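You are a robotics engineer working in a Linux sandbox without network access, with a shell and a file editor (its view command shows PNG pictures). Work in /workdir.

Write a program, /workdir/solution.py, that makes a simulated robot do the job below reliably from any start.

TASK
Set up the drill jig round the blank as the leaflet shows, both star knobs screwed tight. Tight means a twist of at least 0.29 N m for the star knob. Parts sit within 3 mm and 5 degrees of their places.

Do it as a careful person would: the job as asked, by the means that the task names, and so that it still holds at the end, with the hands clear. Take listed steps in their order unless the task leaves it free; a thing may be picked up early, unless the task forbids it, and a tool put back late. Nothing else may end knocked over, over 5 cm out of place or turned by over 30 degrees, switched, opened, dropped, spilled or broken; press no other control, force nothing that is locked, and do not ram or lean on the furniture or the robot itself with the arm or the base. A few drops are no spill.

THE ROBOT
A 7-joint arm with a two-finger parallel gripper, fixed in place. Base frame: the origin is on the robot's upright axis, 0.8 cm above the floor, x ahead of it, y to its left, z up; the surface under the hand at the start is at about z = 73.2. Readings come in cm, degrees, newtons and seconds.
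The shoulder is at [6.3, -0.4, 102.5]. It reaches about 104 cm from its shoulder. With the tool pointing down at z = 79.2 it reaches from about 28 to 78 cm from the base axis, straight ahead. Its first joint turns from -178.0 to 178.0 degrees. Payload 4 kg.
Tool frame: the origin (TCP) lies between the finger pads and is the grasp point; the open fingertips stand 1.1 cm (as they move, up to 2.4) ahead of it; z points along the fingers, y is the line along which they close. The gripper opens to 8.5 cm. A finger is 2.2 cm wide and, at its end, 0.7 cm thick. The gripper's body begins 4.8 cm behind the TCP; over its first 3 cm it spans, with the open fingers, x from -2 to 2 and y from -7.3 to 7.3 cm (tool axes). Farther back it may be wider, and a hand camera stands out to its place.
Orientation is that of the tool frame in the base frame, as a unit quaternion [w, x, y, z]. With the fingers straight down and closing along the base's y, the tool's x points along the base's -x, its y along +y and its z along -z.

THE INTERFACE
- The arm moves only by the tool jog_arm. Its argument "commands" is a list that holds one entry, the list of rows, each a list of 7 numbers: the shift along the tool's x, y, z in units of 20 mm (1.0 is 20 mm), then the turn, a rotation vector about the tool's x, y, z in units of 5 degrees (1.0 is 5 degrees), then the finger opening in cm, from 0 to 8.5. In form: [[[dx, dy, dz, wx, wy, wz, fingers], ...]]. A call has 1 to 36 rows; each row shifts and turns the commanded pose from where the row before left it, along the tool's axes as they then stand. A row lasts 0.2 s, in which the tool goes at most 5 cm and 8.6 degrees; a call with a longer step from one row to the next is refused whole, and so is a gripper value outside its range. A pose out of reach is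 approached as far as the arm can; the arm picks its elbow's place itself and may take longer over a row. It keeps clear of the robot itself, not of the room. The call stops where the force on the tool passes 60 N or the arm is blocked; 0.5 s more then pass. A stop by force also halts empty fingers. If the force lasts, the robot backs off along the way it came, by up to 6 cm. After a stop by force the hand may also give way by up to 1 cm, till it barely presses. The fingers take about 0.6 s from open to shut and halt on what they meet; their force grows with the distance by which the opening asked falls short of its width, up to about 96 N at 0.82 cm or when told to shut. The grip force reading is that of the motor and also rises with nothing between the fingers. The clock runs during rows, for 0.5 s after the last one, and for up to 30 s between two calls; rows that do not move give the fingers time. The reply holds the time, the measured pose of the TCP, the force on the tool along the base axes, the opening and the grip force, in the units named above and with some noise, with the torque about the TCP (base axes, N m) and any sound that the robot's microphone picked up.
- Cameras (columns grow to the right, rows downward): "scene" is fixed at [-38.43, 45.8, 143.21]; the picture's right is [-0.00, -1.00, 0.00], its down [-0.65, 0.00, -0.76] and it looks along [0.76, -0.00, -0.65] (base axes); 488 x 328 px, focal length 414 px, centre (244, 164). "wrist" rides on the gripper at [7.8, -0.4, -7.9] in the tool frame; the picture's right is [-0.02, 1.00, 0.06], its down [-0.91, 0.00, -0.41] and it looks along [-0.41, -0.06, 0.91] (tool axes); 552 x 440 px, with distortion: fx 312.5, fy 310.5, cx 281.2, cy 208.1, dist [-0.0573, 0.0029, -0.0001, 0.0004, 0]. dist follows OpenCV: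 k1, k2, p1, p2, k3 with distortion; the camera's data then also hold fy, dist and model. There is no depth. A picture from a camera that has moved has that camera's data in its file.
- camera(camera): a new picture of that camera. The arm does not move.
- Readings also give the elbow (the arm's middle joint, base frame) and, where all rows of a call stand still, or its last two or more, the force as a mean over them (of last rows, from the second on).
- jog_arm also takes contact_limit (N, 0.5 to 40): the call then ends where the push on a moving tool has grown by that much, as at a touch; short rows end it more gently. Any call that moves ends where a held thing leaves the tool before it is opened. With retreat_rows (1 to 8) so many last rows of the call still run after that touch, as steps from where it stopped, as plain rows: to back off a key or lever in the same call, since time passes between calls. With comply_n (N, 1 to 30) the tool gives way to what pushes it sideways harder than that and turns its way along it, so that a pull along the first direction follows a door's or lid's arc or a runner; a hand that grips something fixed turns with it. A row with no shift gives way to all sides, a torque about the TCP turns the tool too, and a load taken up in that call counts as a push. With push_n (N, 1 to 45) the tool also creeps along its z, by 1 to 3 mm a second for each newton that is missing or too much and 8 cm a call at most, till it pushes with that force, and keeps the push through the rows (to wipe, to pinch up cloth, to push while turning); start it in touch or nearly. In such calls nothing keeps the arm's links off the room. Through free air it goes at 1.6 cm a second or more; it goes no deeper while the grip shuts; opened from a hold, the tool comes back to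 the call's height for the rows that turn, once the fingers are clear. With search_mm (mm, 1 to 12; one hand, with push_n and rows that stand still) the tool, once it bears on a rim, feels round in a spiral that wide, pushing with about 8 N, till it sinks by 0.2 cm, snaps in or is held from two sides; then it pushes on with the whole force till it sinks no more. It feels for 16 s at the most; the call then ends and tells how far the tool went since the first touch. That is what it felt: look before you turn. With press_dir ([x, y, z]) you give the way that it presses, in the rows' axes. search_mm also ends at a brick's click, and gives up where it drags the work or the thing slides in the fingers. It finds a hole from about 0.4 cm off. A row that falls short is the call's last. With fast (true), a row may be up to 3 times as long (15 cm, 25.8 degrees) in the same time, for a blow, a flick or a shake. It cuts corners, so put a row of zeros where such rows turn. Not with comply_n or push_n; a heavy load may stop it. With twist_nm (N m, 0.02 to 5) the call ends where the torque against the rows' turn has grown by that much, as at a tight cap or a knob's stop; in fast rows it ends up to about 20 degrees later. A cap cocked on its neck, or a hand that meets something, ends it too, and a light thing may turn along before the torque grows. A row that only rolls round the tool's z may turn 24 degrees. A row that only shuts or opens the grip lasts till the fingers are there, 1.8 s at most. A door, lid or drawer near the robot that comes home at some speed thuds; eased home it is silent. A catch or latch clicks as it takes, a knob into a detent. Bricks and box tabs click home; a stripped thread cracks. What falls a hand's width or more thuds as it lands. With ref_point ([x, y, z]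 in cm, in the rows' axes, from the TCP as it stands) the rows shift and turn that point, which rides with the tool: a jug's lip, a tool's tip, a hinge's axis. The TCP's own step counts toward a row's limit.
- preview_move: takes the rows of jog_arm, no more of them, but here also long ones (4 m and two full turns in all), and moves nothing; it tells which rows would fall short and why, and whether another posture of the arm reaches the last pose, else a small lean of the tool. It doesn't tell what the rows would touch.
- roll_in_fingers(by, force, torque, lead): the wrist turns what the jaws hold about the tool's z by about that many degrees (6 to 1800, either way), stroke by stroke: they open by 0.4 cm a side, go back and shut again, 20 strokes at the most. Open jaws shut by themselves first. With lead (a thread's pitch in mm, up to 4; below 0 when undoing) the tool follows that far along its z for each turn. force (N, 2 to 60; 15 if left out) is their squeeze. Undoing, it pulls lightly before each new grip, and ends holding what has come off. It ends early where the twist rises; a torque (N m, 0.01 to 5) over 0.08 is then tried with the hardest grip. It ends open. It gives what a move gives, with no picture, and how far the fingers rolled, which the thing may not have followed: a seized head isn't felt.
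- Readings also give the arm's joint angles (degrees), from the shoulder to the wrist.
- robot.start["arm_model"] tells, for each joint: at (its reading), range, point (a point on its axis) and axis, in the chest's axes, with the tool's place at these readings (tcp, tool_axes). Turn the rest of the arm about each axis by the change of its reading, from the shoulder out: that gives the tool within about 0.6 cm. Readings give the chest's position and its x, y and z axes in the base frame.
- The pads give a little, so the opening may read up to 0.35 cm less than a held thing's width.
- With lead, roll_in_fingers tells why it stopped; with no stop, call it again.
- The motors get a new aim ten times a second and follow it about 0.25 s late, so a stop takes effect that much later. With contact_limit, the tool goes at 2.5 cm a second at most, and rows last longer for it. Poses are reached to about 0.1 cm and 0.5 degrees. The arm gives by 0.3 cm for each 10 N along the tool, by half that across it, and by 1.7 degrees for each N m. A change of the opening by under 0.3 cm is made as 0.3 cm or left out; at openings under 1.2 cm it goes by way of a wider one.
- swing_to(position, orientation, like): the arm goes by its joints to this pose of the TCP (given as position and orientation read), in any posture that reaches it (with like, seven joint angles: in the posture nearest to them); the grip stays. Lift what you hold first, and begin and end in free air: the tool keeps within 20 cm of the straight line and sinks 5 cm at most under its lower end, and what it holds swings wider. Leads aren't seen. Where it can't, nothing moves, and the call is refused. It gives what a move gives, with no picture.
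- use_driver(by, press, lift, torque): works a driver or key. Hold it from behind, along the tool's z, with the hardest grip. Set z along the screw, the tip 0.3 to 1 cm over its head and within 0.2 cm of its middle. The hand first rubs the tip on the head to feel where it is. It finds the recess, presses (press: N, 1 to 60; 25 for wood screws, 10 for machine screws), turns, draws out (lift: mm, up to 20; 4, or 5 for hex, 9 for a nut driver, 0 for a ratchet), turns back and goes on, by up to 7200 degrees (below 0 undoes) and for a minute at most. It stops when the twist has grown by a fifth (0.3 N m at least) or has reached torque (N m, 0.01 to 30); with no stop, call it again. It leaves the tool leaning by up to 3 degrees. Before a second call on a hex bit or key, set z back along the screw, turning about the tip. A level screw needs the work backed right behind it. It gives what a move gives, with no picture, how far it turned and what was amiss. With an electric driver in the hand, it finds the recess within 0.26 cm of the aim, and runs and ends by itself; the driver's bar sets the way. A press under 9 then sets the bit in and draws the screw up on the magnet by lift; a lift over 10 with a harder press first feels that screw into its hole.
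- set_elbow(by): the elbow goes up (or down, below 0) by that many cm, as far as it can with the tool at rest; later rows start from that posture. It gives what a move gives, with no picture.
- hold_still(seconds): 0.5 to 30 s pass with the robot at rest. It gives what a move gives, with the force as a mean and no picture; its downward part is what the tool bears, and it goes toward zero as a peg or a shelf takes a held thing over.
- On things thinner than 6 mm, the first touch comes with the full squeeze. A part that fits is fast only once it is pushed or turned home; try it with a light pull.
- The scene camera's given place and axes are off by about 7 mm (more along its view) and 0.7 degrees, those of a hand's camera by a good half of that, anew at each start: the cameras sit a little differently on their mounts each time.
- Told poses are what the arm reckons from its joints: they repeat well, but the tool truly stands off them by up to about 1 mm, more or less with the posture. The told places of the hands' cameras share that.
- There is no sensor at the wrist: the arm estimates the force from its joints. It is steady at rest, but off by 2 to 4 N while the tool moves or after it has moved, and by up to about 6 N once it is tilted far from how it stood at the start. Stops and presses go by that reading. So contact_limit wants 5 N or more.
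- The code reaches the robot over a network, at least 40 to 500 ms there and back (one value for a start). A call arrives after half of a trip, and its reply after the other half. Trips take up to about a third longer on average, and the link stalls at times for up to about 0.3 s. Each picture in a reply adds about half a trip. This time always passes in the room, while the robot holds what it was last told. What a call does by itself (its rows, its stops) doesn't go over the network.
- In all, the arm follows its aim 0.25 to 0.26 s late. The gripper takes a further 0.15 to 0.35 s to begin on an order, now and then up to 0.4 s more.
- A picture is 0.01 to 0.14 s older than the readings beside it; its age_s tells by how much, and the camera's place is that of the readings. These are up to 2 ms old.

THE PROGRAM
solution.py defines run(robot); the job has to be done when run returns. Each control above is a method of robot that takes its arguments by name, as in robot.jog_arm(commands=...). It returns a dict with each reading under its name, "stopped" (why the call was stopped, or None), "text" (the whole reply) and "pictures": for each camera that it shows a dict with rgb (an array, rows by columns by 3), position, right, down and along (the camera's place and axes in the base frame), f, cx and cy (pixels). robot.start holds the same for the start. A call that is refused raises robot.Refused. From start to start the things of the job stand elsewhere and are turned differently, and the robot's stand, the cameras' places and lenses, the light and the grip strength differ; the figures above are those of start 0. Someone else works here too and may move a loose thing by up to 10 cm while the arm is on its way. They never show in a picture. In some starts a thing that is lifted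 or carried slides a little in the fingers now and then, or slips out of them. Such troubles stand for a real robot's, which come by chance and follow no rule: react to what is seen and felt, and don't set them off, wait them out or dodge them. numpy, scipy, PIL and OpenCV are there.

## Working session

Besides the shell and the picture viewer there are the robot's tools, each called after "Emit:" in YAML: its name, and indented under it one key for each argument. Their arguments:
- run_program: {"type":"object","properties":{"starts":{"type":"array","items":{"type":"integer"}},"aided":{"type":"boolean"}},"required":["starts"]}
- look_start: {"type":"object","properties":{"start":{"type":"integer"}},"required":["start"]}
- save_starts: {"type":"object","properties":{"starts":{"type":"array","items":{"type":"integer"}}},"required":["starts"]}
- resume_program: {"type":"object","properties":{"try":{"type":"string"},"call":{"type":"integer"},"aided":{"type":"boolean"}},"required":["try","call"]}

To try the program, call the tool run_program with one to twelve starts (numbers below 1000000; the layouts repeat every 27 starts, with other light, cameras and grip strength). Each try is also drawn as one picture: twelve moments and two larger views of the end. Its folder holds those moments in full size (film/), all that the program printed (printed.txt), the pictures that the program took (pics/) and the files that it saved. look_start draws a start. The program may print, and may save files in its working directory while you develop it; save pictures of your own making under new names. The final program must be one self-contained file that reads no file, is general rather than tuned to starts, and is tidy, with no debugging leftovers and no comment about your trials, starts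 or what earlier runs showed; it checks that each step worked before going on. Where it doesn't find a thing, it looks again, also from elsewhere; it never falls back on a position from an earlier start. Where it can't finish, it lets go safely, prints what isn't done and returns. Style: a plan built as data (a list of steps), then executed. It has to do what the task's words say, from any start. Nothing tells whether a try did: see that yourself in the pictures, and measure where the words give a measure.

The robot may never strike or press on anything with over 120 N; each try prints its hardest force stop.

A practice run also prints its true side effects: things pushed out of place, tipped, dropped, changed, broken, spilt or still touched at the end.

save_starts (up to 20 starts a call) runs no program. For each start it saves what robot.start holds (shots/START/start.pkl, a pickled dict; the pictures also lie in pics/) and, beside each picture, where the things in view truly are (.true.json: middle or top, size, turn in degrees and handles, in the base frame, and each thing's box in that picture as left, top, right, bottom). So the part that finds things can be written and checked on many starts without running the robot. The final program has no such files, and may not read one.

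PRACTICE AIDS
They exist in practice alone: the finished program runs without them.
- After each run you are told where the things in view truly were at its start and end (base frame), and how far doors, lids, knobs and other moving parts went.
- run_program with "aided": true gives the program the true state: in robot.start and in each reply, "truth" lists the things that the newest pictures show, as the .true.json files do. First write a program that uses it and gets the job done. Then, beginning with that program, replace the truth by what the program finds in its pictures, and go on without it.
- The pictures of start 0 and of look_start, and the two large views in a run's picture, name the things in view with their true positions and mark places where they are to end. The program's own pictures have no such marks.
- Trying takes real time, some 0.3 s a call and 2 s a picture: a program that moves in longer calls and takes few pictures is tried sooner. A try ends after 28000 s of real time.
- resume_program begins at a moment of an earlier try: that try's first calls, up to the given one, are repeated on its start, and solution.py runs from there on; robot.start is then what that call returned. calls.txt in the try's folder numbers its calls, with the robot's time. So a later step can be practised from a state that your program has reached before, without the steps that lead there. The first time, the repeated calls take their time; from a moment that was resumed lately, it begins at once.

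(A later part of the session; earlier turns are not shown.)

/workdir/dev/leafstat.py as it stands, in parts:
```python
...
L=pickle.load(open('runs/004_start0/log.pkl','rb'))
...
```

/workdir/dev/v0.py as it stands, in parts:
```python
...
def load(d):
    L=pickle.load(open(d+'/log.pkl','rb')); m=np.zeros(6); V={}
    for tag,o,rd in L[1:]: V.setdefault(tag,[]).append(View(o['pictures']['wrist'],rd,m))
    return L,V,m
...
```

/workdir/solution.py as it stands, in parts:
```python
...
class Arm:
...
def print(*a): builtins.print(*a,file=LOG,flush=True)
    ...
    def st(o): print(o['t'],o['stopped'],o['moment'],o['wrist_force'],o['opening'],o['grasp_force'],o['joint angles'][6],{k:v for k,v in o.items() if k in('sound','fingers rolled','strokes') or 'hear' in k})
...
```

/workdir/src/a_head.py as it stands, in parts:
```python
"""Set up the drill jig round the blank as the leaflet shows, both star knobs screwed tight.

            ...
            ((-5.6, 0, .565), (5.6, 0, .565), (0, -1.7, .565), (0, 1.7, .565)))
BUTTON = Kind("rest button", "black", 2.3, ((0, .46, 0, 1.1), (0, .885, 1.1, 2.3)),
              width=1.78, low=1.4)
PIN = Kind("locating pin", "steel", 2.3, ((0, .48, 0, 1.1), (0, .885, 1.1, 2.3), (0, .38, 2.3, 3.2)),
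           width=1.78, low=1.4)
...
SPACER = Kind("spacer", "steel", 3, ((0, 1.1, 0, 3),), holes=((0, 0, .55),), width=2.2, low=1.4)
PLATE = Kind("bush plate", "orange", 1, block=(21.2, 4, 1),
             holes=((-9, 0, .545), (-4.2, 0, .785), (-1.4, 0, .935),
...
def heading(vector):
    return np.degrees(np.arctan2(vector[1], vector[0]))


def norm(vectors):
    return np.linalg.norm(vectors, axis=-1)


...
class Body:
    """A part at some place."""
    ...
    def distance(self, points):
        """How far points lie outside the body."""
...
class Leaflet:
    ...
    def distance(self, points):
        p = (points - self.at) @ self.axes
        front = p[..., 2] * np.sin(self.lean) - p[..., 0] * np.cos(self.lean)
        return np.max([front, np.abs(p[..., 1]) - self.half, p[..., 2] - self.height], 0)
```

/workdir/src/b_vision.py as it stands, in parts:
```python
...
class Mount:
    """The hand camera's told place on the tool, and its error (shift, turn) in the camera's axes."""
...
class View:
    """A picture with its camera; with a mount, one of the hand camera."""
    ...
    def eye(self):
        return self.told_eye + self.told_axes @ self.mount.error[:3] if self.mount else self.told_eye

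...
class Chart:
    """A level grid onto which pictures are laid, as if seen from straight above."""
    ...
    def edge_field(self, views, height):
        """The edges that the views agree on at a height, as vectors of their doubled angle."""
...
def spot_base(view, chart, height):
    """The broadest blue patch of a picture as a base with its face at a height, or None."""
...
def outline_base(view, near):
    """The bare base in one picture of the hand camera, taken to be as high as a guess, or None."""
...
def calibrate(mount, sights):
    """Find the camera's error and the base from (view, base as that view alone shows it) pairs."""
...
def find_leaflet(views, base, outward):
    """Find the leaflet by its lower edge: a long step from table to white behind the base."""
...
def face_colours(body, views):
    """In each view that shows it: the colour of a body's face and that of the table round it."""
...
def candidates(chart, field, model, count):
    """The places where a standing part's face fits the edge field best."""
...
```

```bash
cd /workdir && cat src/b_vision.py && cat dev/t5.py && cat dev/basic.py
```

```text
# ---------------------------------------------------------------- pictures

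def tool_pose(reading):
    w, x, y, z = reading["orientation"]
    return np.array(reading["position"], float), Rotation.from_quat([x, y, z, w]).as_matrix()


def camera_pose(picture):
    axes = np.array([picture["right"], picture["down"], picture["along"]]).T
    return np.array(picture["position"], float), Rotation.from_matrix(axes).as_matrix()


class Mount:
    """The hand camera's told place on the tool, and its error (shift, turn) in the camera's axes."""

    def __init__(self, reading, picture):
        (tcp, tool), (eye, axes) = tool_pose(reading), camera_pose(picture)
        self.at, self.axes = (eye - tcp) @ tool, tool.T @ axes
        self.set_error(np.zeros(6))

    def set_error(self, error):
        self.error, self.twist = error, turn(error[3:])


class View:
    """A picture with its camera; with a mount, one of the hand camera."""

    def __init__(self, picture, mount=None, opening=WIDE):
        self.image = cv2.GaussianBlur(np.asarray(picture["rgb"], np.float32), (0, 0), .8)
        self.focal = np.array([picture["f"], picture.get("fy", picture["f"])])
        self.centre = np.array([picture["cx"], picture["cy"]])
        self.lens = picture.get("dist", np.zeros(5))
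        self.told_eye, self.told_axes = camera_pose(picture)
        self.mount, self.opening = mount, opening
        self.clear = np.zeros(self.image.shape[:2], np.uint8)
        self.clear[3:-3, 3:-3] = 1
        if mount:
            self.tool = self.told_axes @ mount.axes.T
            self.tcp = self.told_eye - self.tool @ mount.at
            self.mask_fingers()

    def mask_fingers(self):
        pad, tip = self.opening / 2, tip_reach(self.opening)
        slack = .1 if self.mount.error.any() else .6
        for side in (-1, 1):
            for half, thick, near, far in ((1.1, 1.2, 0, -4), (2, 3.2, -3.8, -8)):
                box = np.array([[x * (half + slack), side * y, tip + z] for x in (-1, 1)
                                for y in (pad - slack, pad + thick + slack) for z in (near + slack, far)])
                corners = self.project(self.tcp + box @ self.tool.T).round().astype(np.int32)
                cv2.fillConvexPoly(self.clear, cv2.convexHull(corners), 0)

    @property
    def eye(self):
        return self.told_eye + self.told_axes @ self.mount.error[:3] if self.mount else self.told_eye

    def project(self, points):
        axes = self.told_axes @ self.mount.twist if self.mount else self.told_axes
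        p = (points - self.eye) @ axes
        depth = np.maximum(p[..., 2], .5)
        x, y = p[..., 0] / depth, p[..., 1] / depth
        k1, k2, p1, p2, k3 = self.lens
        r2 = np.minimum(x * x + y * y, 2.5)
        gain = 1 + r2 * (k1 + r2 * (k2 + r2 * k3)) + 2 * (p1 * y + p2 * x)
        return np.stack([x * gain + p2 * r2, y * gain + p1 * r2], -1) * self.focal + self.centre

    def sees(self, pixels, mask=None):
        """Whether pixels lie in the picture and off the fingers, or in another mask."""
        mask = self.clear if mask is None else mask
        columns = pixels[..., 0].round().clip(0, mask.shape[1] - 1).astype(int)
        rows = pixels[..., 1].round().clip(0, mask.shape[0] - 1).astype(int)
        return mask[rows, columns] > 0

    def colours(self, pixels):
        return cv2.remap(self.image, pixels.astype(np.float32), None, cv2.INTER_CUBIC,
                         borderMode=cv2.BORDER_REPLICATE)

    def seek_edges(self, points, tangents, reach):
        """For each edge point: its pixel, normal, distance to the picture's edge and that edge's weight."""
        pixels = self.project(points)
        along = self.project(points + .01 * tangents) - pixels
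        normals = along[:, ::-1] * [1, -1] / (norm(along)[:, None] + 1e-12)
        steps = np.arange(-reach - 1.5, reach + 1.51, .5)
        profile = self.colours(pixels[:, None] + normals[:, None] * steps[:, None])
        slope = norm(profile[:, 2:] - profile[:, :-2])
        before, here, after, steps = slope[:, :-2], slope[:, 1:-1], slope[:, 2:], steps[2:-2]
        peak = (here >= before) & (here > after)
        best = (peak * np.sqrt(here) * np.exp(-.5 * (steps / reach) ** 2)).argmax(1)
        before, here, after, peak = (a[np.arange(len(best)), best] for a in (before, here, after, peak))
        offset = steps[best] + .25 * peak * (before - after) / np.minimum(before - 2 * here + after, -1e-6)
        return pixels, normals, offset, peak * np.clip((here - 2) / 8, 0, 1)

    def finger_edges(self):
        """The pale side faces of the open fingers, as marks that are fixed to the tool."""
        edges, pad = [], self.opening / 2
        for side in (-1, 1):
            edges += [segment((1.1, side * (pad + y), -2), (1.1, side * (pad + y), .6)) for y in (.16, .68)]
            edges += [segment((1.1, side * (pad + .2), .75), (1.1, side * (pad + .64), .75), .1),
                      segment((1.1, side * (pad - .12), .75), (-1.1, side * (pad - .12), .75))]
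        edges = np.vstack(edges)
        return self.tcp + edges[:, :3] @ self.tool.T, edges[:, 3:] @ self.tool.T


def fit(body, views, slack, reaches=(5, 3, 2), others=(), frame=np.eye(3), mount=None):
    """Move a body till its outline lies on the pictures' edges.

    slack tells how far it may shift (3), turn (3) and scale (1). Other bodies may hide it.
    With a mount, the camera's error is fitted too.
    """
    slack = np.concatenate([slack, np.zeros(7 - len(slack)), np.full(6, .7 if mount else 0.)])
    free, change = np.flatnonzero(slack), np.zeros(13)
    error, match = mount.error if mount else None, 0.

    def apply(trial):
        if mount:
            mount.set_error(error + trial[7:])
        return body.moved(trial, frame)

    def pixels_of(trial):
        moved = apply(trial)
        return np.vstack([v.project(moved.world(p) if rides else p) for v, p, rides in marks])

    for reach in reaches:
        now, marks, found = apply(change), [], []
        for view in views:
            edges = now.outline(view.eye)
            points = now.world(edges[:, :3])
            seen = view.sees(view.project(points))
            for other in others:
                seen &= ~other.hides(points, view.eye, .12)
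            if seen.sum() >= 12:
                marks.append((view, edges[seen, :3], True))
                found.append(view.seek_edges(points[seen], edges[seen, 3:] @ now.axes.T, reach))
            if mount:
                points, tangents = view.finger_edges()
                marks.append((view, points, False))
                found.append(view.seek_edges(points, tangents, reach))
        if not found:
            return replace(body, match=0.)
        pixels, normals, offsets, strengths = (np.concatenate(part) for part in zip(*found))
        slopes = np.stack([((pixels_of(change + 1e-4 * np.eye(13)[i]) - pixels) * normals).sum(1) / 1e-4
                           for i in free], 1)
        step = np.zeros(len(free))
        for i in range(1, 9):
            weights = .3 * strengths / (1 + ((offsets - slopes @ step) / max(.5, reach / i)) ** 2)
            step = np.linalg.solve(slopes.T @ (slopes * weights[:, None]) + np.diag(slack[free] ** -2.),
                                   slopes.T @ (weights * offsets) - change[free] / slack[free] ** 2)
        change[free] += step
        match = np.mean(strengths * (np.abs(offsets - slopes @ step) < 1.3))
    return replace(apply(change), match=match)


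class Chart:
    """A level grid onto which pictures are laid, as if seen from straight above."""

    def __init__(self, centre, axes, depth, breadth, cell):
        self.centre, self.axes, self.cell = np.array([*centre[:2], 0]), axes, cell
        self.xs, self.ys = np.arange(-depth, depth, cell), np.arange(-breadth, breadth, cell)
        self.points = self.centre + self.xs[None, :, None] * axes[:, 0] + self.ys[:, None, None] * axes[:, 1]

    def place(self, column, row, height):
        return self.points[0, 0] + self.axes @ [column * self.cell, row * self.cell, height]

    def lay(self, view, height):
        pixels = view.project(self.points + height * UP)
        return view.colours(pixels), view.sees(pixels)

    def edge_field(self, views, height):
        """The edges that the views agree on at a height, as vectors of their doubled angle."""
        total, count = 0, 0
        for view in views:
            image, seen = self.lay(view, height)
            dx, dy = (cv2.Sobel(image, cv2.CV_32F, i, 1 - i, scale=1 / 8) for i in (1, 0))
            xx, yy, xy = (np.einsum("ijk,ijk->ij", a, b) for a, b in ((dx, dx), (dy, dy), (dx, dy)))
            total = total + np.stack([xx - yy, 2 * xy]) * (seen / (xx + yy + 50))
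            count = count + seen
        return (total / np.maximum(count, 1.5)).astype(np.float32)

    def match_face(self, field, body, yaws):
        """For each cell: how well a body's face fits the edge field there, and at which yaw."""
        edges = body.face_edges()
        half = int(norm(edges[:, :2]).max() * body.scale / self.cell) + 4
        best, best_yaw = np.full(field.shape[1:], -1.), np.zeros(field.shape[1:])
        for yaw in yaws:
            cells = (edges[:, :3] @ rot_z(yaw).T * body.scale / self.cell + half).round().astype(int)
            doubled = 2 * np.radians(heading(edges[:, 3:].T) + yaw + 90)
            score = 0
            for plane, values in zip(field, (np.cos(doubled), np.sin(doubled))):
                kernel = np.zeros((2 * half + 1,) * 2, np.float32)
                np.add.at(kernel, (cells[:, 1], cells[:, 0]), values / len(edges))
                score = score + cv2.filter2D(plane, -1, kernel, borderType=cv2.BORDER_CONSTANT)
            best_yaw[score > best] = yaw + heading(self.axes[:, 0])
            best = np.maximum(best, score)
        return best, best_yaw


# ---------------------------------------------------------------- finding things

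def spot_base(view, chart, height):
    """The broadest blue patch of a picture as a base with its face at a height, or None."""
    image, seen = chart.lay(view, height)
    red, green, blue = np.moveaxis(image, -1, 0)
    patch = seen & (blue > 1.5 * red + 8) & (blue > 1.1 * green)
    depth = ndimage.distance_transform_edt(ndimage.binary_closing(patch, iterations=int(.9 / chart.cell)))
    if depth.max() * chart.cell < 2.5:
        return None
    labels, _ = ndimage.label(depth * chart.cell > 1)
    cells = np.argwhere(labels == labels.flat[depth.argmax()])[:, ::-1]
    (column, row), sides, angle = cv2.minAreaRect(cells.astype(np.float32))
    scale = (max(sides) * chart.cell + 2) / BASE.block[0]
    axes = chart.axes @ rot_z(angle + (90 if sides[1] > sides[0] else 0))
    return Body(BASE, chart.place(column, row, height - scale * BASE.face), axes, scale)


def outline_base(view, near):
    """The bare base in one picture of the hand camera, taken to be as high as a guess, or None."""
    rough = spot_base(view, Chart(near, np.eye(3), 25, 25, .15), near[2])
    if rough is None:
        return None
    slack = [1, 1, 0, .5, .5, 4, .08]
    tries = [fit(rough.moved(np.array([x, 0, 0, 0, 0, 0, -abs(x) / 11]), rough.axes), [view], slack, (12, 7, 4, 2))
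             for x in (0, -.8, .8)]
    best = max(tries, key=lambda body: body.match)
    return best if best.match > .7 else None


def calibrate(mount, sights):
    """Find the camera's error and the base from (view, base as that view alone shows it) pairs."""
    marks = np.array([[x, y, BASE.face] for x in (-9, 0, 9) for y in (-4, 4)])
    first = replace(sights[0][1], axes=rot_z(sights[0][1].yaw))
    targets = [view.project(base.world(marks * ([1, 1, 1] if base.axes[:, 0] @ first.axes[:, 0] > 0 else [-1, -1, 1])))
               for view, base in sights]

    def apply(x):
        mount.set_error(x[5:])
        return first.moved(np.array([*x[:3], 0, 0, *x[3:5]]), np.eye(3))

    def misses(x):
        points = apply(x).world(marks)
        return np.concatenate([(view.project(points) - target).ravel()
                               for (view, _), target in zip(sights, targets)] + [x[5:]])

    base = apply(least_squares(misses, np.zeros(11), loss="soft_l1", x_scale="jac").x)
    return fit(base, [view for view, _ in sights], [1, 1, 1, 0, 0, 2, .05], (5, 4, 3, 2), mount=mount)


def find_leaflet(views, base, outward):
    """Find the leaflet by its lower edge: a long step from table to white behind the base."""
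    def whiteness(points):
        layers = []
        for view in views:
            pixels = view.project(points)
            layers.append(np.ma.array(np.log(view.colours(pixels).min(-1).clip(0) + 20), mask=~view.sees(pixels)))
        return np.ma.stack(layers)

    def steps(yaw, breadth):
        chart = Chart(base.at + 16 * rot_z(yaw)[:, 0], rot_z(yaw), 13, breadth, .25)
        white = whiteness(chart.points[::2])
        return chart, (white[..., 3:] - white[..., :-3]).clip(-.5, .5).mean(0).filled(0)

    yaw = max(np.arange(-45, 46, 2.5) + outward, key=lambda a: steps(a, 17)[1].mean(0).max())
    yaw = max(np.arange(-2, 2.1, .5) + yaw, key=lambda a: (steps(a, 20)[1].mean(0).clip(0) ** 4).sum())
    chart, rise = steps(yaw, 36)
    ys = chart.ys[::2]
    score = ndimage.uniform_filter1d(rise[np.abs(ys) < 17].mean(0), 3)
    column = score.argmax()
    if score[column] < .12:
        return None
    edge = np.concatenate([[0], np.cumsum(rise[:, column] - .4 * score[column])])
    first, last = np.unravel_index(np.triu(edge[None] - edge[:, None]).argmax(), (len(edge),) * 2)
    foot = chart.place(column + 1.5, first + last - 1, base.at[2])
    return Leaflet(foot, chart.axes, max((last - first) * chart.cell, 19.5))


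def face_colours(body, views):
    """In each view that shows it: the colour of a body's face and that of the table round it."""
    kind = body.kind
    if kind.block:
        spots = np.array([[x, y, 1] for x in np.linspace(-.4, .4, 9) for y in (-.35, .35)]) * kind.block
    else:
        spots = ring(kind.face * UP, .36 * kind.width)[:, :3]
    round_it = ring(body.at, 3.5 + kind.width / 2)[:, :3]
    pairs = []
    for view in views:
        pixels = [view.project(points) for points in (body.world(spots), round_it)]
        if view.sees(pixels[0]).mean() > .6 and view.sees(pixels[1]).any():
            pairs.append([np.median(view.colours(p[None])[0][view.sees(p)], 0) for p in pixels])
    return np.array(pairs).reshape(-1, 2, 3)


def candidates(chart, field, model, count):
    """The places where a standing part's face fits the edge field best."""
    yaws = np.arange(0, 180, 1.5) if model.kind.block else np.arange(0, 60, 10) if model.kind.lobes else [0]
    score, yaw = chart.match_face(field, model, yaws)
    peaks = np.argwhere((score == ndimage.maximum_filter(score, int(2 / chart.cell))) & (score > .2))
    peaks = sorted(peaks, key=lambda cell: -score[tuple(cell)])[:count]
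    return [replace(model, at=chart.place(column, row, model.at[2]), axes=rot_z(yaw[row, column]),
                    match=score[row, column]) for row, column in peaks]


import pickle,glob,time,sys
exec(open('src/a_head.py').read()+open('src/b_vision.py').read())
np.set_printoptions(precision=2,suppress=True,linewidth=200)
out={}
for d in sorted(glob.glob('runs/005_*')):
    T=time.time(); L=pickle.load(open(d+'/log.pkl','rb')); st=L[0][1]; tb=st['truth'][0]
    m=Mount(st,st['pictures']['wrist']); b=spot_base(View(st['pictures']['scene']),Chart([6,0],np.eye(3),100,100,.3),75.8)
    V=[View(o['pictures']['wrist'],m,r['opening']) for t,o,r in L[1:7]]
    S=[(v,outline_base(v,b.top)) for v in V]
    base=calibrate(m,[s for s in S if s[1]])
    lf=find_leaflet(V,base,heading(base.at-[6,0,0]))
    V2=[View(o['pictures']['wrist'],m,r['opening']) for t,o,r in L[7:15]]
    lf2=find_leaflet(V+V2,base,heading(base.at-[6,0,0]))
    print(d[14:],b.at[:2]-tb['centre'][:2],'%.2f'%min(s[1].match if s[1] else 0 for s in S),base.at-[*tb['centre'][:2],tb['foot_top_z'][0]],'%.2f %.2f'%(base.scale*22.4-tb['size'][0],base.match),[(np.round((l.at-base.at)@l.axes,1)[:2].tolist(),round(float(heading(l.axes[:,0])),1),float(l.half)) for l in (lf,lf2)],'%.1fs'%(time.time()-T))
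    out[d]=(m.error,base.at,base.axes,base.scale,lf2.at,lf2.axes,lf2.half)
pickle.dump(out,open('dev/cal1.pkl','wb'))
import os,json
E=[]
for i in os.listdir('shots'):
    st=pickle.load(open(f'shots/{i}/start.pkl','rb')); tb=json.load(open(f'shots/{i}/pics/000_scene.true.json'))['things'][0]
    b=spot_base(View(st['pictures']['scene']),Chart([6,0],np.eye(3),100,100,.3),75.8); E.append(norm(b.at[:2]-tb['centre'][:2]) if b else 99)
print(np.round(E,1))
import numpy as np, cv2, pickle, time
from scipy.spatial.transform import Rotation as Rot
np.set_printoptions(precision=3,suppress=True,linewidth=200)
def q2R(q): return Rot.from_quat([q[1],q[2],q[3],q[0]]).as_matrix()
def Rz(a): return Rot.from_euler('z',a,degrees=True).as_matrix()
def Ry(a): return Rot.from_euler('y',a,degrees=True).as_matrix()
def wrap(a): return (a+180)%360-180
def toolR(az,tilt=0): return Rz(az)@Ry(-tilt)@np.diag([1.,-1,-1])
def bearing(p): return np.degrees(np.arctan2(p[1],p[0]-6))
class Arm:
    def __init__(s,robot):
        s.r=robot; s.up(robot.start); s.grip=8.5; s.log=[]; s.cmd=s.p.copy(); s.cmdR=s.R.copy()
        w=robot.start['pictures'].get('wrist')
        if w is not None:
            s.cp=s.R.T@(w['position']-s.p); s.cR=s.R.T@np.array([w['right'],w['down'],w['along']]).T
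    def up(s,o):
        s.o=o; s.p=np.array(o['position'],float); s.R=q2R(o['orientation']); return o
    def sync(s): s.cmd=s.p.copy(); s.cmdR=s.R.copy()
    def ang(s):
        R=s.cmdR; return np.degrees(np.arctan2(R[1,0],R[0,0])),np.degrees(np.arcsin(R[2,0]))
    def go(s,p,az=None,tilt=None,step=4.5,still=0,quiet=False,**k):
        p=np.array(p,float); a0,t0=s.ang(); az=a0 if az is None else az; tilt=t0 if tilt is None else tilt
        a0=bearing(s.cmd)+wrap(a0-bearing(s.cmd)); az=bearing(p)+wrap(az-bearing(p))
        n=max(1,int(np.ceil(max(np.linalg.norm(p-s.cmd)/step,np.hypot(az-a0,tilt-t0)/8))))
        rows=[]; P,R=s.cmd,s.cmdR
        for i in range(1,n+1):
            f=i/n; P2=s.cmd+(p-s.cmd)*f; R2=toolR(a0+(az-a0)*f,t0+(tilt-t0)*f)
            rows.append([float(v) for v in [*(R.T@(P2-P)/2),*(Rot.from_matrix(R.T@R2).as_rotvec(degrees=True)/5),s.grip]]); P,R=P2,R2
        rows+=[[0,0,0,0,0,0,s.grip]]*still
        s.cmd,s.cmdR=P,R
        for i in range(0,len(rows),36):
            o=s.up(s.r.jog_arm(commands=[rows[i:i+36]],**k))
            if o['stopped']: s.sync(); break
        if not quiet or o['stopped']: print('go',p,'err',s.p-p,Rot.from_matrix(R.T@s.R).as_rotvec(degrees=True),o['stopped'],'F',o['wrist_force'],'op',o['opening'],'t',o['t'],[round(v) for v in o['joint angles']])
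        return o
    def hand(s,g,n=1):
        s.grip=g; o=s.up(s.r.jog_arm(commands=[[[0,0,0,0,0,0,g]]*n])); print('hand',g,o['opening'],o['grasp_force'],o['wrist_force'],s.p); return o
    def snap(s,tag='',cam='wrist'):
        o=s.r.camera(camera=cam); s.log.append((tag,o,s.o)); return o
    def aim(s,target,dist,az,tilt):
        R=toolR(az,tilt); c=np.array(target)-dist*(R@s.cR[:,2]); return c-R@s.cp,az,tilt
    def save(s): pickle.dump(s.log,open('log.pkl','wb'))
```

```bash
cd /workdir && cat > dev/t5a.py <<'EOF'
import pickle,glob,time,sys
exec(open('src/a_head.py').read()+open('src/b_vision.py').read())
np.set_printoptions(precision=2,suppress=True,linewidth=200)
for d in sorted(glob.glob('runs/005_*')):
    T=time.time(); L=pickle.load(open(d+'/log.pkl','rb')); st=L[0][1]; tb=st['truth'][0]
    m=Mount(st,st['pictures']['wrist']); b=spot_base(View(st['pictures']['scene']),Chart([6,0],np.eye(3),100,100,.3),75.8)
    V=[View(o['pictures']['wrist'],m,r['opening']) for t,o,r in L[1:7]]
    S=[(v,outline_base(v,b.top)) for v in V]
    base=calibrate(m,[s for s in S if s[1]])
    print(d[14:],b.at[:2]-tb['centre'][:2],[round(float(s[1].match),2) if s[1] else 0 for s in S],base.at-[*tb['centre'][:2],tb['foot_top_z'][0]],'%.2f %.2f'%(base.scale*22.4-tb['size'][0],base.match),m.error,'%.1f'%(time.time()-T))
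print(tb)
EOF
python3 dev/t5a.py; python3 -c "
import pickle; print(pickle.load(open('/workdir/dev/leaf.pkl','rb')))" | cut -c1-1500; cat dev/leafstat.py | head -40
```

```text
0 [-3.02 -1.24] [1.0, 1.0, 0, 1.0, 1.0, 1.0] [-0.03 -0.   -0.04] 0.10 0.98 [-0.34 -0.14  0.03 -0.28  0.11  0.17] 0.5
1 [-0.34 -0.31] [1.0, 1.0, 1.0, 0.99, 0.99, 1.0] [-0.01  0.03 -0.05] 0.10 0.98 [-0.2   0.1   0.15  0.03  0.1   0.21] 0.4
10 [ 0.41 -2.71] [1.0, 1.0, 1.0, 1.0, 1.0, 1.0] [-0.04 -0.03 -0.07] 0.04 0.99 [-0.18 -0.09 -0.86  0.19 -0.47  0.03] 0.5
11 [0.35 0.3 ] [0.99, 1.0, 1.0, 1.0, 1.0, 1.0] [ 0.02 -0.09 -0.12] -0.05 0.99 [ 0.02  0.3  -0.21  0.12  0.28  0.38] 0.5
14 [0.37 0.15] [1.0, 1.0, 1.0, 0, 1.0, 1.0] [-0.02 -0.03  0.07] 0.01 0.99 [-0.11  0.28 -0.19 -0.02  0.01  0.38] 0.4
15 [-0.05 -0.68] [1.0, 1.0, 1.0, 1.0, 1.0, 1.0] [-0.01 -0.09 -0.11] -0.04 0.99 [-0.11  0.28 -0.2   0.12  0.21  0.12] 0.5
16 [ 1.94 -1.03] [1.0, 1.0, 1.0, 1.0, 1.0, 1.0] [-0.01 -0.08 -0.  ] -0.00 0.99 [-0.23 -0.22 -1.22 -0.14  0.01  0.17] 0.5
2 [-0.69 -0.93] [1.0, 1.0, 1.0, 1.0, 1.0, 1.0] [-0.01 -0.01 -0.04] -0.03 0.99 [-0.16 -0.04 -0.68  0.67 -0.06  0.13] 0.4
22 [0.9  1.09] [1.0, 1.0, 1.0, 1.0, 0.99, 1.0] [-0.02 -0.01  0.06] -0.07 0.99 [-0.05  0.08  0.29 -0.01 -0.03 -0.15] 0.4
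26 [1.75 1.06] [1.0, 1.0, 1.0, 1.0, 1.0, 1.0] [-0.02  0.04  0.01] -0.08 0.99 [ 0.25 -0.21 -1.18  0.07  0.38  0.3 ] 0.4
3 [-2.12  0.19] [1.0, 1.0, 1.0, 1.0, 1.0, 1.0] [-0.02  0.08  0.08] -0.08 0.94 [ 0.09  0.37 -0.14 -0.13 -0.11 -0.03] 0.4
5 [-1.67 -1.25] [1.0, 1.0, 1.0, 1.0, 1.0, 1.0] [ 0.06  0.04 -0.05] -0.00 0.98 [-0.1  -0.31  0.49  0.06 -0.29 -0.1 ] 0.5
{'name': 'jig base', 'centre': [40.8, 50.1, 77.6], 'size': [22.6, 9.1, 7.4], 'yaw': -35.0, 'tilt': 0, 'foot_top_z': [74.0, 81.3]}
{0: array([44.76934616, 62.52594147,  0.84924945,  0.53709722,  0.9876754 ]), 1: array([49.71860547, 48.69347508,  0.79512993,  0.52720455,  1.0154143 ]), 2: array([37.2512976 , 58.70913753,  0.9123863 ,  0.5405859 ,  1.04303649]), 3: array([38.99196318, 60.29061626,  0.86007199,  0.53655952,  1.01976467]), 4: array([65.3251651 , 23.85235338,  0.2332047 ,  0.53350842,  0.92619704]), 5: array([45.97626253, 54.56372736,  0.79734748,  0.53552132,  0.93510096]), 6: array([39.99844339, 52.60420802,  0.89993433,  0.53827327,  1.00006807]), 7: array([60.94209322, 45.26226796,  0.51194248,  0.52671272,  1.05846737]), 8: array([52.92555312, 49.18053046,  0.74373044,  0.53547091,  0.91273873]), 9: array([35.83013989, 62.00718606,  1.03550782,  0.52263569,  0.94638056]), 10: array([54.94076562, 39.61673754,  0.67911339,  0.53265277,  0.96119885]), 11: array([71.07057535, 18.46087284, -0.21183738,  0.51631559,  1.01763392]), 12: array([48.43728354, 51.23477985,  0.84827118,  0.51260614,  0.99276051]), 13: array([68.09986137, 18.19877748,  0.22010263,  0.53174934,  1.00477794]), 14: array([41.5418089 , 67.86992277,  0.94022552,  0.52462142,  1.04601733]), 15: array([36.08384668, 61.68575441,  0.95201069,  0.53388901,  0.94381051]), 16: array([44.82013479, 64.12524177,  0.7957934 ,  0.51831555,  0.94936176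]), 17: array([38.62937116, 60.08710317,  0.98633958,  0.5171762 ,  0.93303818]), 18: array([52.34422782, 49.84338296,  0.64174824,  0.53339338,  0.95026515]), 19: array([46.72466903, 52.
import pickle,json,numpy as np,cv2
from scipy.optimize import least_squares
np.set_printoptions(precision=2,suppress=True,linewidth=200)
L=pickle.load(open('runs/004_start0/log.pkl','rb'))
a=np.array([30.67,77.71,73.2]); b=np.array([62.85,49.57,73.2]); e=(b-a)/np.linalg.norm(b-a); up=np.array([10.5,12.02,26.25]); up/=np.linalg.norm(up); o=(a+b)/2
def proj(p,X):
    R=np.array([p['right'],p['down'],p['along']]); c=(X-p['position'])@R.T; x=c[...,0]/c[...,2]; y=c[...,1]/c[...,2]
    d=p.get('dist',np.zeros(5)); r=x*x+y*y; k=1+d[0]*r+d[1]*r*r
    return np.stack([x*k*p['f']+p['cx'],y*k*p.get('fy',p['f'])+p['cy']],-1)
p=L[0][1]['pictures']['wrist']; K=6
U,V=np.meshgrid(np.arange(-22,22,1/K),np.arange(32,-1,-1/K))
m=proj(p,o+U[...,None]*e+V[...,None]*up).astype(np.float32)
T=cv2.remap(cv2.cvtColor(p['rgb'],cv2.COLOR_RGB2GRAY),m[...,0],m[...,1],cv2.INTER_LINEAR)
sift=cv2.AffineFeature_create(cv2.SIFT_create()); k1,d1=sift.detectAndCompute(T,None)
out={}
im=np.full((600,900,3),255,np.uint8)
for i in range(27):
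    s=pickle.load(open(f'shots/{i}/start.pkl','rb'))['pictures']['scene']
    t=json.load(open(f'shots/{i}/pics/000_scene.true.json'))['things']; z0=t[0]['foot_top_z'][0]
    k2,d2=cv2.SIFT_create().detectAndCompute(cv2.cvtColor(s['rgb'],cv2.COLOR_RGB2GRAY),None)
    ms=[m for m in cv2.BFMatcher().match(d2,d1) if m.distance<250]
    A=np.float32([k1[m.trainIdx].pt for m in ms]);B=np.float32([k2[m.queryIdx].pt for m in ms])
    H,inl=cv2.findHomography(A,B,cv2.RANSAC,2); A=A[inl[:,0]>0];B=B[inl[:,0]>0]
    u=A[:,0]/K-22; v=32-A[:,1]/K
    def f(x):
        n=np.array([np.cos(x[2]),np.sin(x[2]),0]); ee=np.array([n[1],-n[0],0]); uu=n*np.sin(x[3])+[0,0,np.cos(x[3])]
        return (proj(s,np.array([x[0],x[1],z0])+x[4]*(u[:,None]*ee+v[:,None]*uu))-B).ravel()
    x=least_squares(f,[50,50,.8,.5,1]).x; n=np.array([np.cos(x[2]),np.sin(x[2])]); ee=np.array([n[1],-n[0]])
    loc=lambda c:np.array([(np.array(c[:2])-x[:2])@ee,(np.array(c[:2])-x[:2])@n])
    print(i,len(A),x[:2],np.degrees(x[2:4]),'%.3f'%x[4],'base',loc(t[0]['centre']),'%.0f'%((t[0]['yaw']-np.degrees(x[2]))%180-90),'robot',loc([6,0]))
    out[i]=x
    for th in t:
        c=loc(th['centre']); col={'ji':(255,0,0),'bu':(0,128,255),'al':(0,200,0),'st':(0,0,255)}.get(th['name'][:2],(0,0,0))
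        cv2.circle(im,(int(450+c[0]*10),int(200-c[1]*10)),4,col,-1)
cv2.line(im,(240,200),(660,200),(0,0,0),2)
for g in range(-40,41,10): cv2.line(im,(450+g*10,0),(450+g*10,600),(200,200,200)); cv2.line(im,(0,200+g*10),(900,200+g*10),(200,200,200))
cv2.imwrite('/tmp/x.png',im); pickle.dump(out,open('dev/leaf.pkl','wb'))
```

View /workdir/start0/pics/000_scene.png

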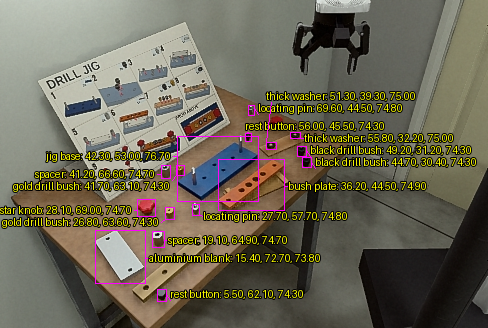

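```bash
cd /workdir && cat > dev/common.py <<'EOF'
import pickle,glob,time,sys,os,json
exec(''.join(open(f).read() for f in sorted(glob.glob('/workdir/src/*.py'))))
np.set_printoptions(precision=2,suppress=True,linewidth=200)
def load5(d):
    L=pickle.load(open(d+'/log.pkl','rb')); st=L[0][1]
    m=Mount(st,st['pictures']['wrist']); b=spot_base(View(st['pictures']['scene']),Chart([6,0],np.eye(3),100,100,.3),75.8)
    V=[View(o['pictures']['wrist'],m,r['opening']) for t,o,r in L[1:7]]
    S=[(v,outline_base(v,b.top)) for v in V]
    base=calibrate(m,[s for s in S if s[1]])
    V=[View(o['pictures']['wrist'],m,r['opening']) for t,o,r in L[1:7]]
    V2=[View(o['pictures']['wrist'],m,r['opening']) for t,o,r in L[7:15]]
    T={}
    for t,o,r in L:
        for th in o.get('truth',[]):
            T[(th['name'],round(th['centre'][0]),round(th['centre'][1]))]=th
    TT=[]
    for th in T.values():
        if not any(u['name']==th['name'] and np.hypot(*(np.array(u['centre'])-th['centre'])[:2])<1 for u in TT): TT.append(th)
    return L,m,base,V,V2,TT
EOF
cat > dev/t5b.py <<'EOF'
exec(open('/workdir/dev/common.py').read())
L,m,base,V,V2,T=load5('runs/005_start0')
ims=[cv2.cvtColor(v.image.astype(np.uint8),cv2.COLOR_RGB2BGR) for v in V+V2]
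ims+= [0*ims[0]]*2
cv2.imwrite('/tmp/a.png',cv2.resize(np.vstack([np.hstack(ims[i:i+4]) for i in range(0,16,4)]),None,fx=.7,fy=.7,interpolation=cv2.INTER_AREA))
print(len(T))
EOF
python3 dev/t5b.py
```

```text
16
```

View /tmp/a.png

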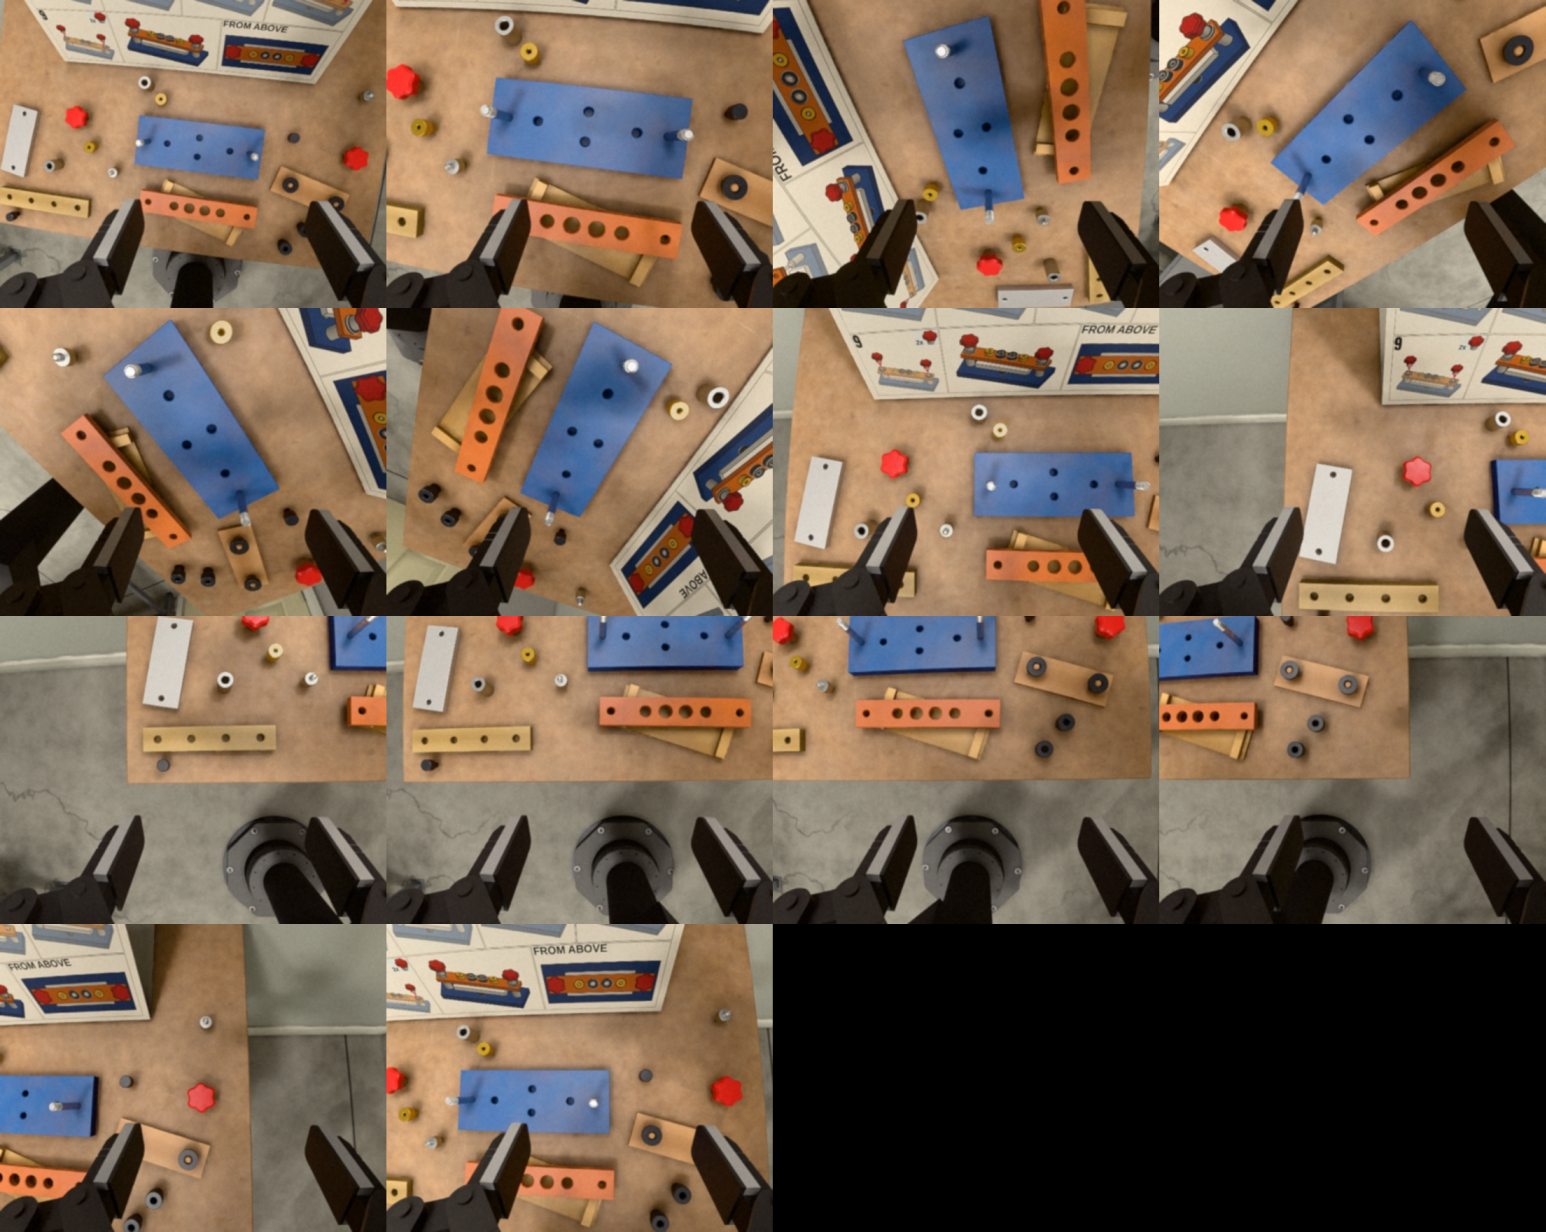

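```bash
cd /workdir && sed -i 's/white = whiteness(chart.points\[::2\])/white = whiteness(chart.points[::2] + base.at[2] * UP)/' src/b_vision.py && python3 dev/t5.py
```

```text
0 [-3.02 -1.24] 0.00 [-0.03 -0.   -0.04] 0.10 0.98 [([12.9, 4.0], 49.1, 22.75), ([12.9, 3.7], 49.1, 22.5)] 1.6s
1 [-0.34 -0.31] 0.99 [-0.01  0.03 -0.05] 0.10 0.98 [([11.9, -0.5], 45.4, 23.25), ([11.9, -0.5], 44.9, 22.75)] 1.7s
10 [ 0.41 -2.71] 1.00 [-0.04 -0.03 -0.07] 0.04 0.99 [([6.9, 4.5], 39.2, 22.25), ([6.9, 4.2], 39.2, 22.0)] 1.6s
11 [0.35 0.3 ] 0.99 [ 0.02 -0.09 -0.12] -0.05 0.99 [([11.6, 1.0], -11.6, 22.75), ([11.6, 1.2], -12.1, 22.5)] 1.5s
14 [0.37 0.15] 0.00 [-0.02 -0.03  0.07] 0.01 0.99 [([7.6, -0.3], 53.8, 23.5), ([7.6, -0.5], 53.8, 23.25)] 1.5s
15 [-0.05 -0.68] 1.00 [-0.01 -0.09 -0.11] -0.04 0.99 [([12.4, 0.3], 55.1, 21.5), ([12.4, 0.0], 55.1, 21.25)] 1.6s
16 [ 1.94 -1.03] 1.00 [-0.01 -0.08 -0.  ] -0.00 0.99 [([8.6, 3.5], 46.6, 21.25), ([8.6, 3.5], 46.1, 21.25)] 1.5s
2 [-0.69 -0.93] 1.00 [-0.01 -0.01 -0.04] -0.03 0.99 [([8.6, 1.0], 52.3, 24.25), ([8.6, 1.2], 52.3, 24.0)] 1.6s
22 [0.9  1.09] 0.99 [-0.02 -0.01  0.06] -0.07 0.99 [([8.6, 4.7], 43.6, 24.0), ([8.6, 4.2], 43.6, 23.5)] 1.5s
26 [1.75 1.06] 1.00 [-0.02  0.04  0.01] -0.08 0.99 [([13.4, 6.2], 34.3, 21.0), ([13.4, 6.0], 34.3, 20.75)] 1.5s
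3 [-2.12  0.19] 1.00 [-0.02  0.08  0.08] -0.08 0.94 [([14.1, 0.0], 50.7, 23.25), ([14.1, 0.2], 50.7, 23.0)] 1.6s
5 [-1.67 -1.25] 1.00 [ 0.06  0.04 -0.05] -0.00 0.98 [([10.4, -0.7], 46.2, 21.5), ([10.4, -1.0], 46.2, 21.25)] 1.6s
[2.1 1.8 1.4 0.7 1.1 1.4 2.7 2.1 0.8 2.  2.1 1.4 1.  1.2 2.4 0.5 0.7 1.1 1.6 0.4 2.5 1.  1.7 0.2 0.6 1.6 3.3 1.2 1.4 1.1 2.7 1.3 0.7 0.4 1.9 2.2 1.2 0.5 1.2 1.1]
```

```bash
cd /workdir && cat > dev/t6.py <<'EOF'
exec(open('/workdir/dev/common.py').read())
NAME={'rest button':BUTTON,'locating pin':PIN,'aluminium blank':BLANK,'spacer':SPACER,'bush plate':PLATE,'gold drill bush':GOLD_BUSH,'black drill bush':BLACK_BUSH,'thick washer':WASHER,'star knob':KNOB}
rows=[]
for d in sorted(glob.glob('runs/005_*')):
    L,m,base,V,V2,T=load5(d); t0=time.time()
    lf=find_leaflet(V,base,heading(base.at-[6,0,0]))
    chart=Chart(lf.at-10*lf.axes[:,0],lf.axes,28,44,.1)
    views=V2+V[:1]
    fields={}
    for kind,lift in ((PLATE,1.15),(BLANK,0),(KNOB,0),(SPACER,0),(PIN,0),(BUTTON,0),(GOLD_BUSH,0),(BLACK_BUSH,0),(WASHER,1.5)):
        model=Body(kind,base.at+lift*UP,np.eye(3),base.scale); h=model.top[2]
        if round(h,1) not in fields: fields[round(h,1)]=chart.edge_field(views,h)
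        got=0
        for c in candidates(chart,fields[round(h,1)],model,3 if kind.block else 10):
            f=fit(c,views,[.5,.5,.3 if lift else .05,0,0,5 if kind.block or kind.lobes else 0,0],(3,2))
            near=min(T,key=lambda t:norm(f.at[:2]-t['centre'][:2])); dd=norm(f.at[:2]-near['centre'][:2])
            col=face_colours(f,views)
            what=near['name'] if dd<.8 else 'on '+('base' if base.distance(f.top-UP)<0 else 'leaf' if lf.distance(f.at)<0 else 'none')
            got+=NAME.get(what) is kind
            rows.append((d[14:],kind.name,what,NAME.get(what) is kind,c.match,f.match,dd,col,f.at))
        n=sum(NAME.get(t['name']) is kind for t in T)
        if got<n: print('MISS',d,kind.name,got,n)
    print(d,len(T),'%.1f'%(time.time()-t0))
pickle.dump(rows,open('dev/det.pkl','wb'))
EOF
python3 dev/t6.py; cat > dev/t6b.py <<'EOF'
import pickle,numpy as np,collections
np.set_printoptions(precision=2,suppress=True,linewidth=200)
R=pickle.load(open('dev/det.pkl','rb'))
G=collections.defaultdict(list)
for r in R: G[(r[1],r[2],r[3])].append(r)
for k in sorted(G):
    g=G[k]; a=np.array([[r[4],r[5],r[6]] for r in g])
    print('%-12s %-17s %s n=%3d field %.2f..%.2f fit %.2f..%.2f'%(k[0],k[1],'*' if k[2] else ' ',len(g),a[:,0].min(),a[:,0].max(),a[:,1].min(),a[:,1].max()), 'err %.2f'%a[:,2].max() if k[2] else '')
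EOF
python3 dev/t6b.py
```

```text
runs/005_start0 16 14.1
runs/005_start1 17 11.8
runs/005_start10 16 12.9
runs/005_start11 16 12.4
runs/005_start14 16 12.1
runs/005_start15 16 13.5
runs/005_start16 16 12.4
MISS runs/005_start2 locating pin 1 2
runs/005_start2 16 13.1
MISS runs/005_start22 rest button 1 2
runs/005_start22 16 12.5
MISS runs/005_start26 rest button 1 2
runs/005_start26 16 13.2
runs/005_start3 16 12.4
runs/005_start5 16 12.5
black bush   black drill bush  * n= 24 field 0.53..0.86 fit 0.58..0.96 err 0.29
black bush   gold drill bush     n= 24 field 0.40..0.74 fit 0.44..0.64 
black bush   locating pin        n=  8 field 0.36..0.45 fit 0.40..0.56 
black bush   on none             n= 12 field 0.33..0.39 fit 0.23..0.33 
black bush   rest button         n=  4 field 0.35..0.40 fit 0.43..0.51 
black bush   spacer              n= 24 field 0.38..0.75 fit 0.34..0.52 
black bush   thick washer        n= 24 field 0.42..0.78 fit 0.46..0.61 
blank        aluminium blank   * n= 12 field 0.76..0.97 fit 0.62..1.00 err 0.29
blank        on leaf             n= 23 field 0.31..0.43 fit 0.38..0.64 
blank        on none             n=  1 field 0.35..0.35 fit 0.37..0.37 
bush plate   bush plate        * n= 12 field 0.84..0.96 fit 0.66..1.00 err 0.11
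bush plate   on none             n= 24 field 0.48..0.58 fit 0.31..0.53 
gold bush    black drill bush    n= 24 field 0.49..0.77 fit 0.49..0.69 
gold bush    gold drill bush   * n= 24 field 0.50..0.92 fit 0.60..0.94 err 0.32
gold bush    locating pin        n= 20 field 0.39..0.77 fit 0.42..0.62 
gold bush    on none             n= 25 field 0.36..0.66 fit 0.23..0.44 
gold bush    rest button         n=  4 field 0.41..0.50 fit 0.36..0.44 
gold bush    spacer              n= 21 field 0.37..0.72 fit 0.29..0.59 
gold bush    thick washer        n=  2 field 0.40..0.47 fit 0.48..0.50 
locating pin gold drill bush     n= 13 field 0.73..0.89 fit 0.45..0.71 
locating pin locating pin      * n= 23 field 0.76..0.97 fit 0.58..0.87 err 0.22
locating pin on none             n= 48 field 0.74..0.96 fit 0.27..0.59 
locating pin rest button         n= 22 field 0.70..0.83 fit 0.52..0.74 
locating pin spacer              n= 14 field 0.67..0.82 fit 0.27..0.49 
rest button  gold drill bush     n= 13 field 0.73..0.89 fit 0.50..0.74 
rest button  locating pin        n= 23 field 0.76..0.97 fit 0.56..0.91 
rest button  on none             n= 48 field 0.74..0.96 fit 0.27..0.74 
rest button  rest button       * n= 22 field 0.70..0.83 fit 0.67..0.97 err 0.28
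rest button  spacer              n= 14 field 0.67..0.82 fit 0.31..0.53 
spacer       black drill bush    n= 23 field 0.36..0.59 fit 0.43..0.64 
spacer       gold drill bush     n= 22 field 0.35..0.55 fit 0.28..0.48 
spacer       locating pin        n= 20 field 0.36..0.55 fit 0.35..0.59 
spacer       on leaf             n=  1 field 0.38..0.38 fit 0.47..0.47 
spacer       on none             n= 18 field 0.35..0.47 fit 0.22..0.34 
spacer       rest button         n=  6 field 0.31..0.45 fit 0.36..0.46 
spacer       spacer            * n= 24 field 0.84..0.97 fit 0.60..0.97 err 0.31
spacer       thick washer        n=  6 field 0.33..0.47 fit 0.42..0.48 
star knob    black drill bush    n=  1 field 0.24..0.24 fit 0.33..0.33 
star knob    on leaf             n= 33 field 0.24..0.35 fit 0.29..0.51 
star knob    on none             n= 56 field 0.24..0.83 fit 0.26..0.91 
star knob    spacer              n=  3 field 0.24..0.27 fit 0.20..0.34 
star knob    star knob         * n= 13 field 0.56..0.83 fit 0.68..0.87 err 0.29
star knob    thick washer        n= 14 field 0.24..0.40 fit 0.33..0.60 
washer       black drill bush    n= 24 field 0.42..0.66 fit 0.38..0.60 
washer       gold drill bush     n= 20 field 0.34..0.44 fit 0.32..0.57 
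washer       locating pin        n=  3 field 0.35..0.41 fit 0.38..0.42 
washer       on base             n=  7 field 0.31..0.34 fit 0.22..0.35 
washer       on none             n= 28 field 0.32..0.37 fit 0.25..0.40 
washer       spacer              n= 14 field 0.33..0.52 fit 0.30..0.46 
washer       thick washer      * n= 24 field 0.68..0.87 fit 0.69..0.94 err 0.22
```

```bash
cd /workdir && cat > dev/t6c.py <<'EOF'
import pickle,numpy as np,collections
np.set_printoptions(precision=2,suppress=True,linewidth=200)
R=pickle.load(open('dev/det.pkl','rb'))
G=collections.defaultdict(list)
for r in R:
    if r[3]: G[r[0]].append(r)
for k in G:
    a=np.array([[r[4],r[5],r[6]] for r in G[k]]); print(k,a.mean(0),a[:,1].min().round(2),a[:,2].max().round(2))
G=collections.defaultdict(list)
for r in R:
    if r[3]: G[r[1]].append(r)
for k in G:
    print(k)
    f=[]
    for r in G[k]:
        c=r[7]; face=c[:,0]; tab=c[:,1]
        lum=face.mean(1)/tab.mean(1)
        chrom=np.median(face/face.sum(1,keepdims=True),0)
        f.append([lum.min(),np.median(lum),lum.max(),np.median(np.log(face[:,0]/face[:,1])),np.median(np.log(face[:,1]/face[:,2])),len(c)])
    f=np.array(f); print('  min',f.min(0),'\n  max',f.max(0))
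f=np.array([[np.median(np.log(r[7][:,1,0]/r[7][:,1,1])),np.median(np.log(r[7][:,1,1]/r[7][:,1,2]))] for r in R if r[3]]); print(f.min(0),f.max(0))
EOF
python3 dev/t6c.py
```

```text
0 [0.85 0.91 0.04] 0.81 0.12
1 [0.85 0.84 0.08] 0.74 0.11
10 [0.81 0.89 0.05] 0.78 0.07
11 [0.83 0.88 0.08] 0.72 0.14
14 [0.87 0.87 0.05] 0.69 0.11
15 [0.85 0.91 0.06] 0.85 0.11
16 [0.85 0.9  0.09] 0.77 0.15
2 [0.82 0.88 0.09] 0.67 0.17
22 [0.86 0.88 0.04] 0.73 0.07
26 [0.85 0.86 0.05] 0.71 0.09
3 [0.77 0.67 0.24] 0.58 0.32
5 [0.88 0.9  0.08] 0.81 0.12
bush plate
  min [0.95 1.02 1.05 0.44 0.44 3.  ] 
  max [1.35 1.41 1.62 0.69 2.49 6.  ]
blank
  min [ 1.3   1.31  1.41 -0.05 -0.05  1.  ] 
  max [2.58 2.59 2.79 0.07 0.07 5.  ]
star knob
  min [ 0.67  0.67  0.67  0.69 -0.22  1.  ] 
  max [1.   1.14 1.73 1.74 2.51 6.  ]
spacer
  min [ 1.06  1.13  1.48 -0.05 -0.05  2.  ] 
  max [2.13 3.   3.47 0.08 0.07 6.  ]
locating pin
  min [ 0.91  1.14  1.44 -0.04 -0.05  2.  ] 
  max [1.81 2.02 2.27 0.08 0.09 6.  ]
rest button
  min [ 0.29  0.32  0.43 -0.12 -0.15  2.  ] 
  max [0.61 0.83 1.3  0.1  0.05 6.  ]
gold bush
  min [0.71 0.87 0.95 0.09 0.62 1.  ] 
  max [1.53 2.04 2.77 0.42 4.1  7.  ]
black bush
  min [ 0.29  0.34  0.66 -0.12 -0.17  1.  ] 
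  max [0.81 0.9  1.5  0.11 0.04 6.  ]
washer
  min [ 0.22  0.31  0.52 -0.14 -0.2   2.  ] 
  max [0.62 1.01 1.28 0.08 0.03 5.  ]
[0.02 0.04] [0.48 0.59]
```

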